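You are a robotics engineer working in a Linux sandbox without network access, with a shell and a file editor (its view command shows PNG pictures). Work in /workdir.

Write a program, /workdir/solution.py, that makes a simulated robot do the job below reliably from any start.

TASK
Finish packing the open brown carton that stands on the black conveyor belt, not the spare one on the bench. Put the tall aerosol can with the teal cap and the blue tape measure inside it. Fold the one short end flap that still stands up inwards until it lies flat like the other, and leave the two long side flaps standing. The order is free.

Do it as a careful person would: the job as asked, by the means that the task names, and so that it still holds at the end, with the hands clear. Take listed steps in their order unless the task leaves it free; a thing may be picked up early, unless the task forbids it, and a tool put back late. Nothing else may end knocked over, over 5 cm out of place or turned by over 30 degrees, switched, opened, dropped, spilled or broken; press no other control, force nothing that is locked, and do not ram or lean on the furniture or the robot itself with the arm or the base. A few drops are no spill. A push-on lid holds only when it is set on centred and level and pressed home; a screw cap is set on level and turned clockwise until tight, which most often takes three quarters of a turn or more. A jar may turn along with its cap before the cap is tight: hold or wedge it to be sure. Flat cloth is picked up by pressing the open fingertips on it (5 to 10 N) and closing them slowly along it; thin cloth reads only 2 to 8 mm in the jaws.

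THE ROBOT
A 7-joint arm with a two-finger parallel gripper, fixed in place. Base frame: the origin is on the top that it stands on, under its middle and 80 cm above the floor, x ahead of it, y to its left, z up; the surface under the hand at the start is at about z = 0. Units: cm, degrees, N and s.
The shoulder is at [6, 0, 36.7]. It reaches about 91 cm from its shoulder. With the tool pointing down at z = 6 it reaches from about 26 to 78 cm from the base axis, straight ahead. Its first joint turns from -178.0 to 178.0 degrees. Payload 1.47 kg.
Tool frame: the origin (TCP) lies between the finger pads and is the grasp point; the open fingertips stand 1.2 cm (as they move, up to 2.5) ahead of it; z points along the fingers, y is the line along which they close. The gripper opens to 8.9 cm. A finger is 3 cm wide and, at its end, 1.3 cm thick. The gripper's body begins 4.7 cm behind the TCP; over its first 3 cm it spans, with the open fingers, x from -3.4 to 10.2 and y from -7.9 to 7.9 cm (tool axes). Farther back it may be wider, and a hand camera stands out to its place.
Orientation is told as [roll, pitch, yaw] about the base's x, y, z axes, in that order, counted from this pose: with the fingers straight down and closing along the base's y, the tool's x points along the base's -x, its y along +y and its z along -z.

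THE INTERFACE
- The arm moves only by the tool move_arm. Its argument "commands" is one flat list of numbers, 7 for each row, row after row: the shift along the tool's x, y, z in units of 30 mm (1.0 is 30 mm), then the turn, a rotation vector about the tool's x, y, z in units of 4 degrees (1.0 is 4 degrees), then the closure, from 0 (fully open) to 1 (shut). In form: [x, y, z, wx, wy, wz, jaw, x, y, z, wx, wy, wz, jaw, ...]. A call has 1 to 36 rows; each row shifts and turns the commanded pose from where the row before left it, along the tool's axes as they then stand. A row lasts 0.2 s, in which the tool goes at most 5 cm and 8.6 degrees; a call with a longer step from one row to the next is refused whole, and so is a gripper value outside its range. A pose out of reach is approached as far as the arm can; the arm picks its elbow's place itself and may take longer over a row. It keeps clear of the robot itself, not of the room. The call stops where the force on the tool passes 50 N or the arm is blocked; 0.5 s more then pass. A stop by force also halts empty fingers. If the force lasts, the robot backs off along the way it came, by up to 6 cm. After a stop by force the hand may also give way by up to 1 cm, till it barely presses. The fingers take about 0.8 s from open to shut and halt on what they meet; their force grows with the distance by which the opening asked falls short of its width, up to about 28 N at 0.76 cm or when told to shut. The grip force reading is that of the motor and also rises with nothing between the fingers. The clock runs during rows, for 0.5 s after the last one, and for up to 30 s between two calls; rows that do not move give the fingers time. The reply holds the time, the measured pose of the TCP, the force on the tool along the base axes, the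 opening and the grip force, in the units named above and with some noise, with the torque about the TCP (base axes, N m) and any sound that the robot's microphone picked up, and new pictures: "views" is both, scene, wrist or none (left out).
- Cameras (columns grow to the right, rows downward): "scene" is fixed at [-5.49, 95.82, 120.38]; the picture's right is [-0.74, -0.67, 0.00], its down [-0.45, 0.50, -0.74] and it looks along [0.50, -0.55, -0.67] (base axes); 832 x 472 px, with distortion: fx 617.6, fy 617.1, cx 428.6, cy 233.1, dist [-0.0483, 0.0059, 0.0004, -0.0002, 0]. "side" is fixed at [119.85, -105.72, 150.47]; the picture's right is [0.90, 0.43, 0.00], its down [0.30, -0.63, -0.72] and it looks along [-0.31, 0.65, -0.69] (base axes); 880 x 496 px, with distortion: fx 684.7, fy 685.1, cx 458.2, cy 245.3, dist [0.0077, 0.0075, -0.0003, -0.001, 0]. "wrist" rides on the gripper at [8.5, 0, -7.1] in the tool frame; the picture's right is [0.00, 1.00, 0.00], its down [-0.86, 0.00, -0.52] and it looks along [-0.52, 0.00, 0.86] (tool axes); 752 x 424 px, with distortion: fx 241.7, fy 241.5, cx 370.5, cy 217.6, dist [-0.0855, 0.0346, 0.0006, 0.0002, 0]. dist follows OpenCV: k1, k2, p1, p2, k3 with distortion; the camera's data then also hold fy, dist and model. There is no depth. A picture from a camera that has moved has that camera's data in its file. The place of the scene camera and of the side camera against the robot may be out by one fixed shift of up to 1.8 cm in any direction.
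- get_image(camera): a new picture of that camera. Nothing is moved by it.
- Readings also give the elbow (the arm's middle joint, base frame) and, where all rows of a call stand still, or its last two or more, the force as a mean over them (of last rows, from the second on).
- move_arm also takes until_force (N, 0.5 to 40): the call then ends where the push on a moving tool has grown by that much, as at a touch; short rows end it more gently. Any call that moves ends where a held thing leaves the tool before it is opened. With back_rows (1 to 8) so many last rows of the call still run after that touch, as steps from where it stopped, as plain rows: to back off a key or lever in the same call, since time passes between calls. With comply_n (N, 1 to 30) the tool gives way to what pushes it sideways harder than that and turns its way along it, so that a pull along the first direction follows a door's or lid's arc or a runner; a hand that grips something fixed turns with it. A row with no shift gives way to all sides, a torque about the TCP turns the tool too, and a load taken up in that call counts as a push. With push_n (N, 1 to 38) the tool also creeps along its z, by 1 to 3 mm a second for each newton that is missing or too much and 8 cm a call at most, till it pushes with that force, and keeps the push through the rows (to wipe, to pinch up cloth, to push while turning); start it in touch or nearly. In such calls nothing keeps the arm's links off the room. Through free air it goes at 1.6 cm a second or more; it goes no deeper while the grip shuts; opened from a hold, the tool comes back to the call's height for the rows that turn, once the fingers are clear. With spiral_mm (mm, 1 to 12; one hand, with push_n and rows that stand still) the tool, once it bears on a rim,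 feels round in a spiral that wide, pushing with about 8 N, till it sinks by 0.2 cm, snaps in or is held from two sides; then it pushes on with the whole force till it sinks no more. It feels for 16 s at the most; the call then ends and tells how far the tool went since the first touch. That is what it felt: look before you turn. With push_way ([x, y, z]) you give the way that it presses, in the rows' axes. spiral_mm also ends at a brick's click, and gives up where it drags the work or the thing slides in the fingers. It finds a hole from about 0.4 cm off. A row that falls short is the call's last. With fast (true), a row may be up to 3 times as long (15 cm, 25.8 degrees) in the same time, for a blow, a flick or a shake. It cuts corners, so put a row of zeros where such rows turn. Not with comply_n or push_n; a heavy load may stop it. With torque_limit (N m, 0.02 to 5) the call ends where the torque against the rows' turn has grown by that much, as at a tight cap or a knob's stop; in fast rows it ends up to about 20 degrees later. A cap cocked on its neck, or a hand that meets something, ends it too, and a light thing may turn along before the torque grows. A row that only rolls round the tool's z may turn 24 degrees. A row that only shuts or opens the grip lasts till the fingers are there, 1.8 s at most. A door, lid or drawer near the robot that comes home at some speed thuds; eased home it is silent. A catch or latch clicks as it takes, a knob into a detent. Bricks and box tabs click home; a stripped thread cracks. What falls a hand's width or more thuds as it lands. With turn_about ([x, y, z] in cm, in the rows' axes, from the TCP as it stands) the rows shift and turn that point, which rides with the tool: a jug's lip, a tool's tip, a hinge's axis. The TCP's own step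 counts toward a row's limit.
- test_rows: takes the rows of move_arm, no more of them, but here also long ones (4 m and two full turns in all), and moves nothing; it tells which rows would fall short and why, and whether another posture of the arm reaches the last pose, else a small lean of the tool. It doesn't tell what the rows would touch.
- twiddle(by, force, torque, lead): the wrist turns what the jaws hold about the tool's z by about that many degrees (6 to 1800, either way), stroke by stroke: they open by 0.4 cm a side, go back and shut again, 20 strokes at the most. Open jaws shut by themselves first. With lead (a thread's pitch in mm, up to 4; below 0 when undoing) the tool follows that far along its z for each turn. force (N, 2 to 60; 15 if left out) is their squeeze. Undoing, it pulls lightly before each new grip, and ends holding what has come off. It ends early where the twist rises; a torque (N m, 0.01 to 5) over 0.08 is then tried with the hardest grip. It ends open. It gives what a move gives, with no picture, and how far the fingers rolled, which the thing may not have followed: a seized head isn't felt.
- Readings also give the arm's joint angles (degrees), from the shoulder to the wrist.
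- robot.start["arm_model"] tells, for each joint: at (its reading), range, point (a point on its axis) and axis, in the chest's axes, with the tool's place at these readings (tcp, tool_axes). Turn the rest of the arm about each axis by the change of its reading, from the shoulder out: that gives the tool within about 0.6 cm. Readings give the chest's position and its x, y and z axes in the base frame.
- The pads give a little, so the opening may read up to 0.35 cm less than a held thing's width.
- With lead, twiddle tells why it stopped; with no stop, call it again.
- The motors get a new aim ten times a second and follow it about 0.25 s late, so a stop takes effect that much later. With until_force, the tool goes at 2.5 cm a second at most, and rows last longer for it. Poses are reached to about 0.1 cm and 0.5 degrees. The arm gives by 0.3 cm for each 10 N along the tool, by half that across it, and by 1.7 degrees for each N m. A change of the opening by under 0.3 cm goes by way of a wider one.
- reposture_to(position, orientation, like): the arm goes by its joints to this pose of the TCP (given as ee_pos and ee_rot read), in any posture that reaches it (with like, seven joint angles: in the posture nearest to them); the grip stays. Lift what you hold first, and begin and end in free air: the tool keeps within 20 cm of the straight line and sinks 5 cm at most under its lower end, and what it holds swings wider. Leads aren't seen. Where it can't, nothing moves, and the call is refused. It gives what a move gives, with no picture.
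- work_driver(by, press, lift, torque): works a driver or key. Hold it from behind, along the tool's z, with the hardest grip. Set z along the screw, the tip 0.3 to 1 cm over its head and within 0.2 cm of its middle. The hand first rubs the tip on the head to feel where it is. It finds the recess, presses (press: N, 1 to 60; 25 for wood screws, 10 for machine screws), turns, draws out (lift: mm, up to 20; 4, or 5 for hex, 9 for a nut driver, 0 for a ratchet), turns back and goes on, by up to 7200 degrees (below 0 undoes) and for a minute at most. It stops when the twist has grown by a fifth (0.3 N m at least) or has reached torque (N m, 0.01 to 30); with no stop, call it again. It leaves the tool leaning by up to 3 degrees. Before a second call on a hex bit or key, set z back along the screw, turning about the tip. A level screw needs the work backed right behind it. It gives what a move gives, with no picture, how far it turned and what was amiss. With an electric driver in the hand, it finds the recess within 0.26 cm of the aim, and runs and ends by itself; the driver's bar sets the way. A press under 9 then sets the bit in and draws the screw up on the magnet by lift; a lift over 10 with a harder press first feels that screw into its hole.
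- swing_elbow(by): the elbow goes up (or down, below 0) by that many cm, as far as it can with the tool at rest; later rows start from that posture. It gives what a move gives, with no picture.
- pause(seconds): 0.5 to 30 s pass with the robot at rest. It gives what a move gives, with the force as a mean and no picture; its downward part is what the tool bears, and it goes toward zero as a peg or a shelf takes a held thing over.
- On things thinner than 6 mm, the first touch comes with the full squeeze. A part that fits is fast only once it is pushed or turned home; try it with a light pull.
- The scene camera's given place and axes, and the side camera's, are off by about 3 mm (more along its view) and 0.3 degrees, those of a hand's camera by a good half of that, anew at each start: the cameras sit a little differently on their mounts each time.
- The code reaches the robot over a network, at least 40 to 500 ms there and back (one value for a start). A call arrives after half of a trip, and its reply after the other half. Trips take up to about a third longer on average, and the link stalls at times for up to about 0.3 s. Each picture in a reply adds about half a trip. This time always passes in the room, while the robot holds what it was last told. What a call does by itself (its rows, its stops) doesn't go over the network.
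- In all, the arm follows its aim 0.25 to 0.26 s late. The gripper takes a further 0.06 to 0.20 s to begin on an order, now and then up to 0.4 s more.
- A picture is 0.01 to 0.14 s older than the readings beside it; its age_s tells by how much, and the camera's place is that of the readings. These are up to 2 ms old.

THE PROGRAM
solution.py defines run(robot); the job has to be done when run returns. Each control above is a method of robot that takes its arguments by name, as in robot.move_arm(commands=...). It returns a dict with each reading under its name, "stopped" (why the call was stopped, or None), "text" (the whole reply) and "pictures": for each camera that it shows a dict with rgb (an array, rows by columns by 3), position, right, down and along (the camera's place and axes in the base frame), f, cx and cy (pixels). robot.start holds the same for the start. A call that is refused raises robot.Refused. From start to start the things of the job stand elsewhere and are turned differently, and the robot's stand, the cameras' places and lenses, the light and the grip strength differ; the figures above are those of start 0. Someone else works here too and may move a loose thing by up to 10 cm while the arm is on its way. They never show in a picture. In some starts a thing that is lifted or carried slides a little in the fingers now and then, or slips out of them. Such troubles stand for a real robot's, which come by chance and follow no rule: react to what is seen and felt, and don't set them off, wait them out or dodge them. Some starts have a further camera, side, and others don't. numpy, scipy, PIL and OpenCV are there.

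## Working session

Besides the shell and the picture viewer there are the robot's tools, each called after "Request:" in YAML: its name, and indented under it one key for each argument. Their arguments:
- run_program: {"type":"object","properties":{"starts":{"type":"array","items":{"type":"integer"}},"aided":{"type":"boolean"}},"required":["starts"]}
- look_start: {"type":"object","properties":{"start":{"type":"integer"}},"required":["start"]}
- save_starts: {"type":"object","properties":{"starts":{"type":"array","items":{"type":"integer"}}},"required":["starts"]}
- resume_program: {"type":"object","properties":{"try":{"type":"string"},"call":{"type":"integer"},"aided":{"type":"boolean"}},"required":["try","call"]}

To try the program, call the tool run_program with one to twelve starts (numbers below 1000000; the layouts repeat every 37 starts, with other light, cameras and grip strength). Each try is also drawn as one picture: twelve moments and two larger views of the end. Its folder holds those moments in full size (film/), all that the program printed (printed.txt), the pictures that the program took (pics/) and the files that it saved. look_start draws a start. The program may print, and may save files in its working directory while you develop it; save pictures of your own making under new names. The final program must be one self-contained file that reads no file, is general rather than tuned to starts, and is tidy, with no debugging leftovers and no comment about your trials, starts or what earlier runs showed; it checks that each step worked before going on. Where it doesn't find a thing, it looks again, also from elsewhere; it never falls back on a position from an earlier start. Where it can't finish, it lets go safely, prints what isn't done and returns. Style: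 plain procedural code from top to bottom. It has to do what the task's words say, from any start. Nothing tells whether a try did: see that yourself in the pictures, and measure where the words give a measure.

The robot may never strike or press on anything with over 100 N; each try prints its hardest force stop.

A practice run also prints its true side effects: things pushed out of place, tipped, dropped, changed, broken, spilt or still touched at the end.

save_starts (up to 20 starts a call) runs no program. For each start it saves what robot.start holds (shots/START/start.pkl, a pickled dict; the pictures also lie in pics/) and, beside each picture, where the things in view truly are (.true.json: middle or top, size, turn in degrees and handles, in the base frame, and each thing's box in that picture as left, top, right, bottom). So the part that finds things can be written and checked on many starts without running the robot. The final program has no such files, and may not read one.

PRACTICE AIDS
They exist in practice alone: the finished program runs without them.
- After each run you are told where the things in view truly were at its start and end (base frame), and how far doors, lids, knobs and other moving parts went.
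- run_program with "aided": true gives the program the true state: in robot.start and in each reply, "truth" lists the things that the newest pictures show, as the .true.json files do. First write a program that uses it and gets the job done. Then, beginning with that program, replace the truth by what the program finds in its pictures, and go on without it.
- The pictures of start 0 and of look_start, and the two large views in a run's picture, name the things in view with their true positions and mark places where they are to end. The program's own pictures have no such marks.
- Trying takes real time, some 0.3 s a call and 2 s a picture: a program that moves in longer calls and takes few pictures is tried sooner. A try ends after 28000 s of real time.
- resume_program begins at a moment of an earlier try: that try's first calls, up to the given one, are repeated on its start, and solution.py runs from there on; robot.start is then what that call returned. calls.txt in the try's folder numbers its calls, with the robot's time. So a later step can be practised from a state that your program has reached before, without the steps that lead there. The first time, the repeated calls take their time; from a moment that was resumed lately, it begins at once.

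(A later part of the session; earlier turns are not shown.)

View /workdir/runs/045_start320/film.png

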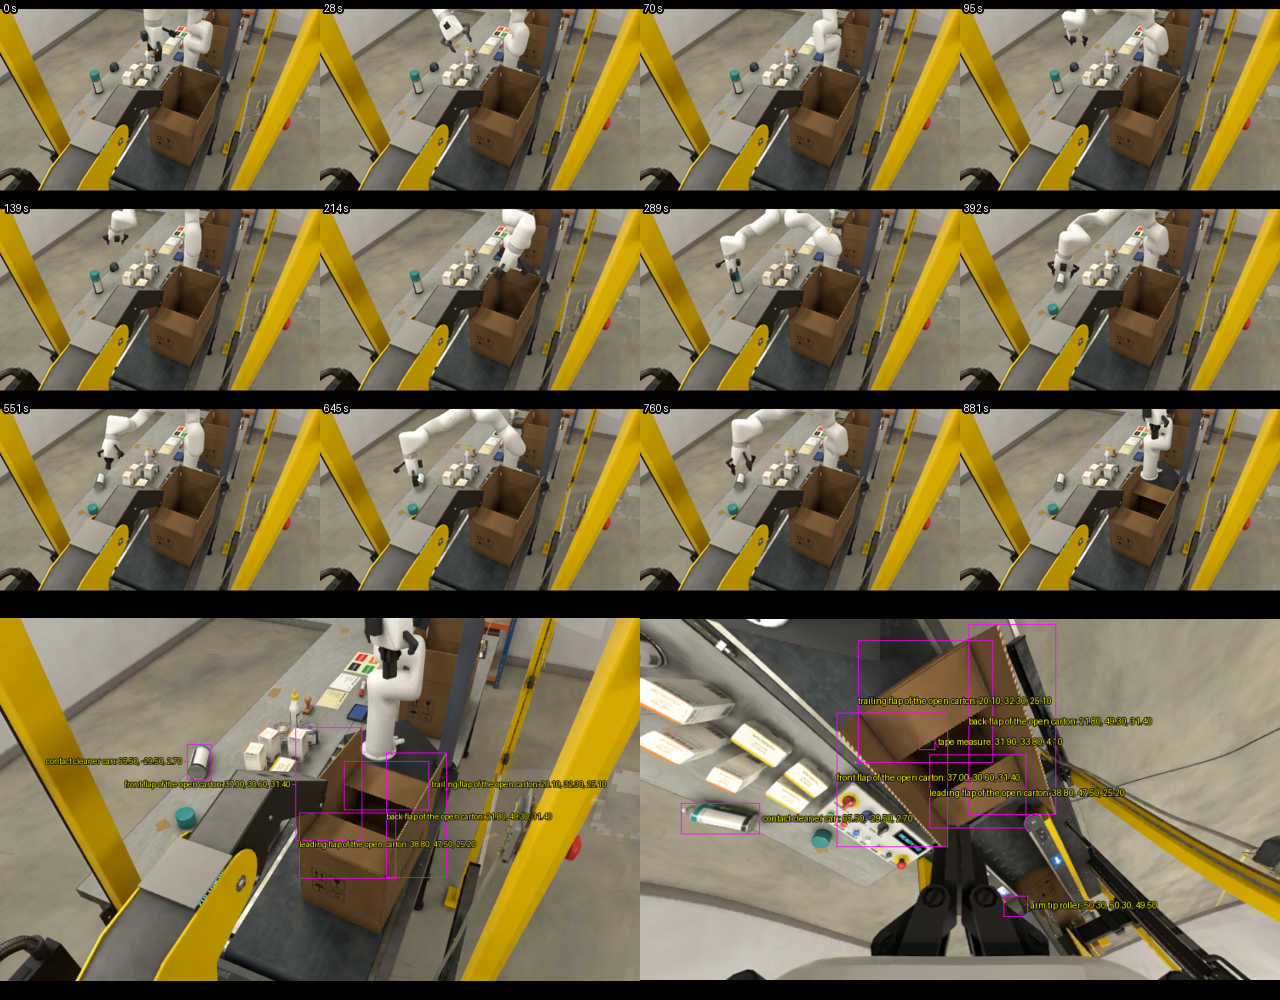

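```bash
cd /workdir && ls runs/045_start320 && head -c 600 runs/045_start320/calls.txt && echo ... && grep -n -i -E "slip|left|thud|sound|drop" runs/045_start320/calls.txt | head -20; ls dev src; ls runs/045_start320/pics | head -100 | tr '\n' ' '
```

```text
calls.txt
film
film.png
pics
printed.txt
solution.py
1 1.1 s pause
2 1.2 s get_image
3 2.6 s pause
4 2.7 s get_image
5 4.2 s pause
6 4.3 s get_image
7 7.2 s reposture_to
8 8.5 s reposture_to
9 9.6 s pause
10 9.7 s get_image
11 11.6 s reposture_to
12 12.8 s reposture_to
13 13.9 s reposture_to
14 15.0 s pause
15 15.1 s get_image
16 17.1 s pause
17 17.2 s get_image
18 18.6 s pause
19 18.7 s get_image
20 20.6 s reposture_to
21 21.8 s reposture_to
22 22.8 s pause
23 22.9 s get_image
24 25.8 s reposture_to
25 27.0 s reposture_to
26 28.1 s pause
27 28.2 s get_image
28 30.1 s reposture_to
29 31.4 s reposture_to
30 32.6 s reposture_to
31 33.7 s pause
32 ...
dev:
__pycache__
aided.py
body.py
build.sh
built_031.py
built_044.py
cam.py
carve.py
carved.pkl
deep.py
ed.py
ev.py
ex.py
fake.py
fitcaps.py
inside.py
kin.py
lg.sh
lib.py
loader.py
mont.py
over.py
pr1.py
pr2.py
pr3.py
room.py
shots.py
t1.py
t10.py
t2.py
t3.py
t4.py
t5.py
t6.py
t7.py
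t8.py
t9.py
tab.py
tidy1.py
tidy2.py
tidy3.py
tidy4.py
tidy5.py
trace.py
truth.py
v1.py
v2.py
v3.py
v4.py
vs.py
x1.py
x2.py
x3.py
x4.py
x5.py
x6.py
x7.py
x8.py
x9.py

src:
p0_head.py
p1_geo.py
p2_move.py
p3_see.py
p3b_find.py
p3c_things.py
p4_work.py
p5_run.py
000_scene.json 000_scene.png 000_side.json 000_side.png 000_wrist.json 000_wrist.png 002_scene.json 002_scene.png 004_side.json 004_side.png 006_wrist.json 006_wrist.png 011_wrist.json 011_wrist.png 017_wrist.json 017_wrist.png 019_scene.json 019_scene.png 021_side.json 021_side.png 026_wrist.json 026_wrist.png 031_wrist.json 031_wrist.png 037_wrist.json 037_wrist.png 042_wrist.json 042_wrist.png 046_scene.json 046_scene.png 048_side.json 048_side.png 058_wrist.json 058_wrist.png 063_wrist.json 063_wrist.png 068_wrist.json 068_wrist.png 073_wrist.json 073_wrist.png 079_wrist.json 079_wrist.png 085_wrist.json 085_wrist.png 090_wrist.json 090_wrist.png 097_wrist.json 097_wrist.png 102_wrist.json 102_wrist.png 108_wrist.json 108_wrist.png 126_wrist.json 126_wrist.png 138_wrist.json 138_wrist.png 141_wrist.json 141_wrist.png 145_scene.json 145_scene.png 147_side.json 147_side.png 154_wrist.json 154_wrist.png 159_wrist.json 159_wrist.png 163_wrist.json 163_wrist.png 168_wrist.json 168_wrist.png 173_wrist.json 173_wrist.png 179_wrist.json 179_wrist.png 182_wrist.json 182_wrist.png 191_wrist.json 191_wrist.png 196_wrist.json 196_wrist.png 200_wrist.json 200_wrist.png 207_wrist.json 207_wrist.png 210_wrist.json 210_wrist.png 212_scene.json 212_scene.png 214_side.json 214_side.png 222_wrist.json 222_wrist.png 226_wrist.json 226_wrist.png 231_wrist.json 231_wrist.png 235_wrist.json 235_wrist.png 239_wrist.json 239_wrist.png 
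```

```bash
cd /workdir && sed -n 150,200p runs/045_start320/calls.txt; cat dev/mont.py | head -40; ls runs/045_start320/film
```

```text
150 276.6 s get_image
151 282.7 s move_arm
152 283.8 s pause
153 283.9 s get_image
154 288.8 s move_arm
155 290.6 s move_arm
156 294.3 s move_arm
157 296.1 s move_arm
158 298.1 s move_arm
159 300.3 s reposture_to
160 301.4 s pause
161 301.5 s get_image
162 303.4 s reposture_to
163 304.7 s reposture_to
164 305.8 s pause
165 305.9 s get_image
166 307.9 s reposture_to
167 309.7 s reposture_to
168 310.8 s pause
169 310.9 s get_image
170 317.7 s reposture_to
171 318.9 s reposture_to
172 320.1 s reposture_to
173 322.2 s reposture_to
174 323.3 s pause
175 323.4 s get_image
176 325.9 s reposture_to
177 326.9 s pause
178 327.0 s get_image
179 328.4 s pause
180 328.5 s get_image
181 329.8 s pause
182 329.9 s get_image
183 331.9 s reposture_to
184 334.0 s reposture_to
185 335.4 s reposture_to
186 336.6 s reposture_to
187 337.9 s reposture_to
188 340.2 s reposture_to
189 341.3 s pause
190 341.4 s get_image
191 343.3 s reposture_to
192 344.4 s reposture_to
193 345.5 s pause
194 345.6 s get_image
195 348.2 s reposture_to
196 349.6 s reposture_to
197 350.6 s pause
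198 350.7 s get_image
199 353.3 s reposture_to
200 354.5 s reposture_to
import sys,cv2,numpy as np
def mont(files,out,cols,w,labels=None):
    ims=[]
    for i,f in enumerate(files):
        im=cv2.imread(f) if isinstance(f,str) else f
        h=int(w*im.shape[0]/im.shape[1]); im=cv2.resize(im,(w,h),interpolation=cv2.INTER_AREA if w<im.shape[1] else cv2.INTER_CUBIC)
        cv2.putText(im,str(labels[i]) if labels else (f if isinstance(f,str) else str(i)),(4,16),0,0.5,(0,0,255),1)
        ims.append(im)
    H=max(i.shape[0] for i in ims)
    ims=[np.pad(i,((0,H-i.shape[0]),(0,0),(0,0))) for i in ims]
    while len(ims)%cols: ims.append(ims[0]*0)
    cv2.imwrite(out,np.vstack([np.hstack(ims[i:i+cols]) for i in range(0,len(ims),cols)]))
if __name__=='__main__':
    mont(sys.argv[4:],sys.argv[1],int(sys.argv[2]),int(sys.argv[3]))
00_0s.png
01_28s.png
02_70s.png
03_95s.png
04_139s.png
05_214s.png
06_289s.png
07_392s.png
08_551s.png
09_645s.png
10_760s.png
11_881s.png
```

```bash
cd /workdir && P=runs/045_start320/pics && python dev/mont.py m/f320.png 2 750 $P/179_wrist.png $P/182_wrist.png $P/191_wrist.png $P/196_wrist.png runs/045_start320/film/06_289s.png runs/045_start320/film/07_392s.png; cat dev/loader.py; cat dev/trace.py | head -60
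```

```text
exec(open('/workdir/dev/lib.py').read())
exec(compile(open('/workdir/dev/trace.py').read(),'trace.py','exec'))
# prints what the main steps do, and compares what is seen with the truth where there is one
import os,inspect,builtins
SHOTS=[]; TT={}; CLOCK=[0]
START=int(os.getcwd().split('start')[-1].split('_')[0])
def print(*a,**k):
    with open('log.txt','a') as f: builtins.print(*a,file=f)
    if a and str(a[0]).startswith(('The ','Not ','Done')): builtins.print(*a)
def _tthing(T,name):
    t=T['contact cleaner can' if name=='can' else name]
    if name=='can':
        if t['tilt']<30: return (np.array(t['centre'])+[0,0,.7],np.eye(3))
        l=np.array(T['lid'].get('centre') or T['lid']['top'])-t['centre']; return (np.array(t['centre'])+.7*l/norm(l),turn(2,heading(l))@turn(1,90))
    return (np.array(t['centre'],float),turn(2,t['yaw'])@(turn(0,90) if t['tilt']>45 and t['foot_top_z'][1]-t['foot_top_z'][0]<4.5 else np.eye(3)))
def _cmp(name,cell,a):
    try:
        if name=='find_station':
            st=true_station(START); f=cell['station']; return 'err %s %.1f'%(to_local(st,f[0]),wrap(heading(f[1][:,0])-heading(st[1][:,0])))
        if name in('find_carton','carton_stays'):
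            c=cell['carton']; o='at %s %.0f %s'%(to_local(cell['station'],c['frame'][0])[:2],wrap(heading(c['frame'][1][:,0])-heading(cell['station'][1][:,0])),c['tilts'][:3])
            if not TT: return o
            t=true_carton(TT); return o+' err %.1f %s'%(displacement(c['frame'],t['frame']),(c['tilts']-t['tilts'])[:3])
        if name in('find_at','find_inside','thing_stays'):
            f=cell['things'][a[1]]; o='at %s up %s'%(f[0],f[1][2])
            if not TT: return o
            t=_tthing(TT,a[1]); return o+' err %s %.0f%s'%(f[0]-t[0],(heading(f[1][:,1])-heading(t[1][:,1])+90)%180-90,'' if abs(f[1][2,2]-t[1][2,2])<.5 else ' WRONG REST')
    except Exception as e: return ''
    return ''
DEPTH=[0]
def _wrap(name):
    f=globals()[name]
    def g(*a,**k):
        t=time.time(); DEPTH[0]+=1
        try: r=f(*a,**k)
        finally: DEPTH[0]-=1
        s=r if not isinstance(r,dict) else ('cost %.1f'%r['cost'],r['choices'])
        if name in('fit_thing','fit_carton'): s='%.3f'%(-9 if r[0] is None else r[0])
        if name=='pick': s=bool(r)
        if name=='spot_thing': s=[p[:2].round() .tolist() for p in r]
        if name not in('move','travel','aim_camera','route') or r is None or (r is False and name!='move'):
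            print(' '*DEPTH[0]+'[%d]'%CLOCK[0],name,[x for x in a[1:] if isinstance(x,(str,int))],'->',s,_cmp(name,a[0],a),'%.0fs'%(time.time()-t))
        return r
    globals()[name]=g
for _n in '''route move travel aim_camera plan_grasp plan_packing plan_parking pick set_down put_in put_down draw_clear is_hemmed_in let_go pack plan_sliding slide_carton drag plan_fold fold can_work_here
find_station find_carton carton_stays fit_carton find_at find_inside thing_stays fit_thing spot_thing'''.split(): _wrap(_n)
LAST=[0]; FM=[]
_note=note
def note(cell,reply,aim=None):
    r=_note(cell,reply,aim); tx=reply['text']; LAST[0]=cell['joints']; CLOCK[0]=reply['clock']
    if reply['stopped'] or (aim is not None and not r) or 'heard' in tx or norm(reply['wrist_force'])>7:
        print('   ! t',reply['clock'],(reply['stopped'] or '')[:45],'at',reply['ee_pos'],'aim',aim and aim[0],'F',reply['wrist_force'],'w',reply['width'],[l for l in tx.split('\n') if 'heard' in l])
    return r
_make_view=make_view
def make_view(cell,p):
    tags=[f.function for f in inspect.stack()[1:14] if f.function.startswith(('find_','thing_st','carton_st'))]
    SHOTS.append(dict(tag=tags[0],pic=dict(p,rgb=cv2.imencode('.png',p['rgb'])[1]),T=dict(TT),t=CLOCK[0],
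        **{k:cell[k] for k in('joints','width','held','station')},carton=pickle.loads(pickle.dumps(cell['carton'])),things=dict(cell['things'])))
    if cell['held'] and TT and 'age_s' in p and tags[0]=='carton_stays':
        try:
            n=cell['held'][0]; b=compose(cell['pose'],cell['held'][1]); t=TT['contact cleaner can' if n=='can' else n]
            c=np.array(t['centre'])-(0 if n!='can' else -.7*b[1][:,2])
```

View /workdir/m/f320.png

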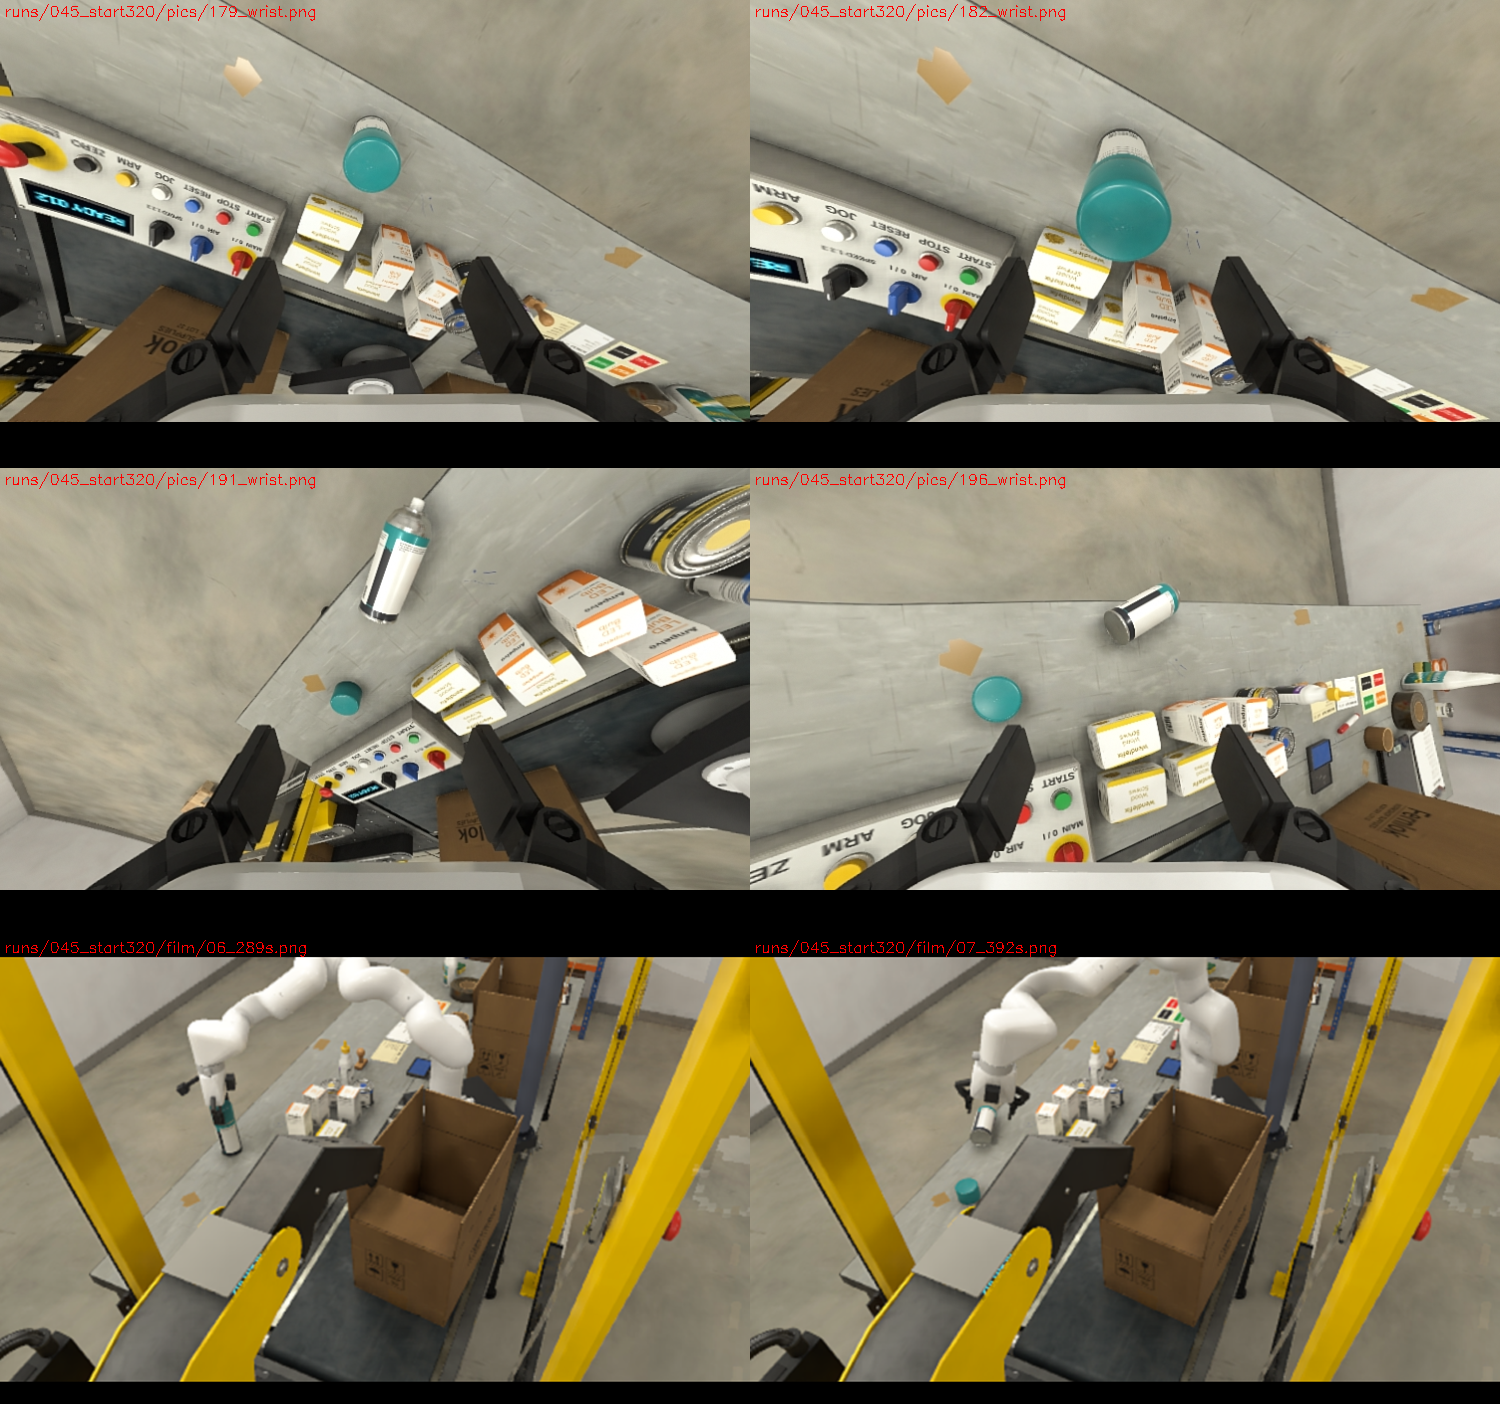

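```bash
cd /workdir && cat dev/inside.py; python dev/inside.py m/in045.png 045_start312:46.1:40.6 045_start319:75.8:45.5; ls -la m/in045.png
```

```text
# inside.py OUT RUN:x:y ... -> last pictures through the opening, brightened
import sys,glob,json,numpy as np,cv2
tiles=[]
for a in sys.argv[2:]:
    run,x,y=a.split(':'); L=[]
    for f in sorted(glob.glob(f'/workdir/runs/{run}/pics/*_wrist.json')):
        j=json.load(open(f)); j=j.get('camera',j) if isinstance(j.get('camera'),dict) else j
        p=np.array(j['position']); al=np.array(j['along'])
        if 48<p[2]<60 and al[2]<-.9 and np.hypot(p[0]-float(x),p[1]-float(y))<(45 if float(x)>60 else 22): L.append(f)
    row=[]
    for f in L[-4:]:
        im=cv2.imread(f[:-5]+'.png')[112:332,250:500]
        im=np.uint8(255*(im/255.)**.5); cv2.putText(im,run[-3:]+' '+f.split('/')[-1][:3],(3,14),0,.5,(0,255,255),1); row.append(im)
    row+=[np.zeros((220,250,3),np.uint8)]*(4-len(row)); tiles.append(np.hstack(row))
cv2.imwrite(sys.argv[1],np.vstack(tiles))
-rw-r--r-- 1 agent agent 599539 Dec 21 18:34 m/in045.png
```

View /workdir/m/in045.png

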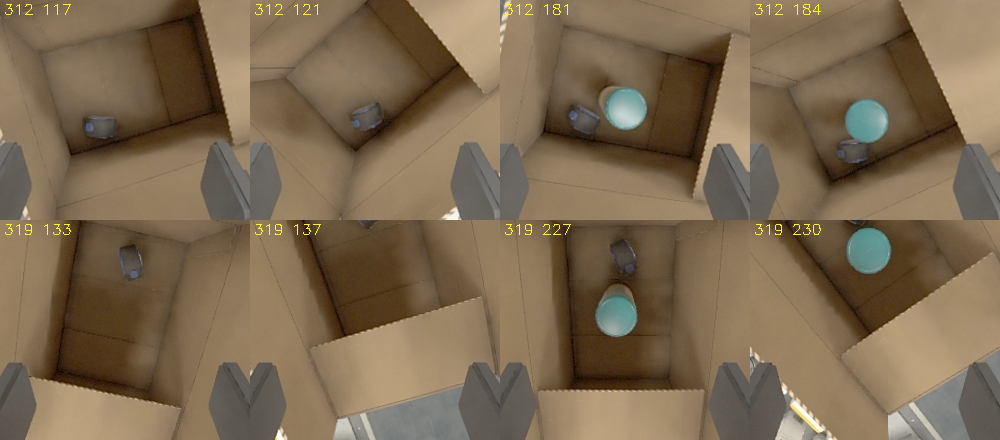

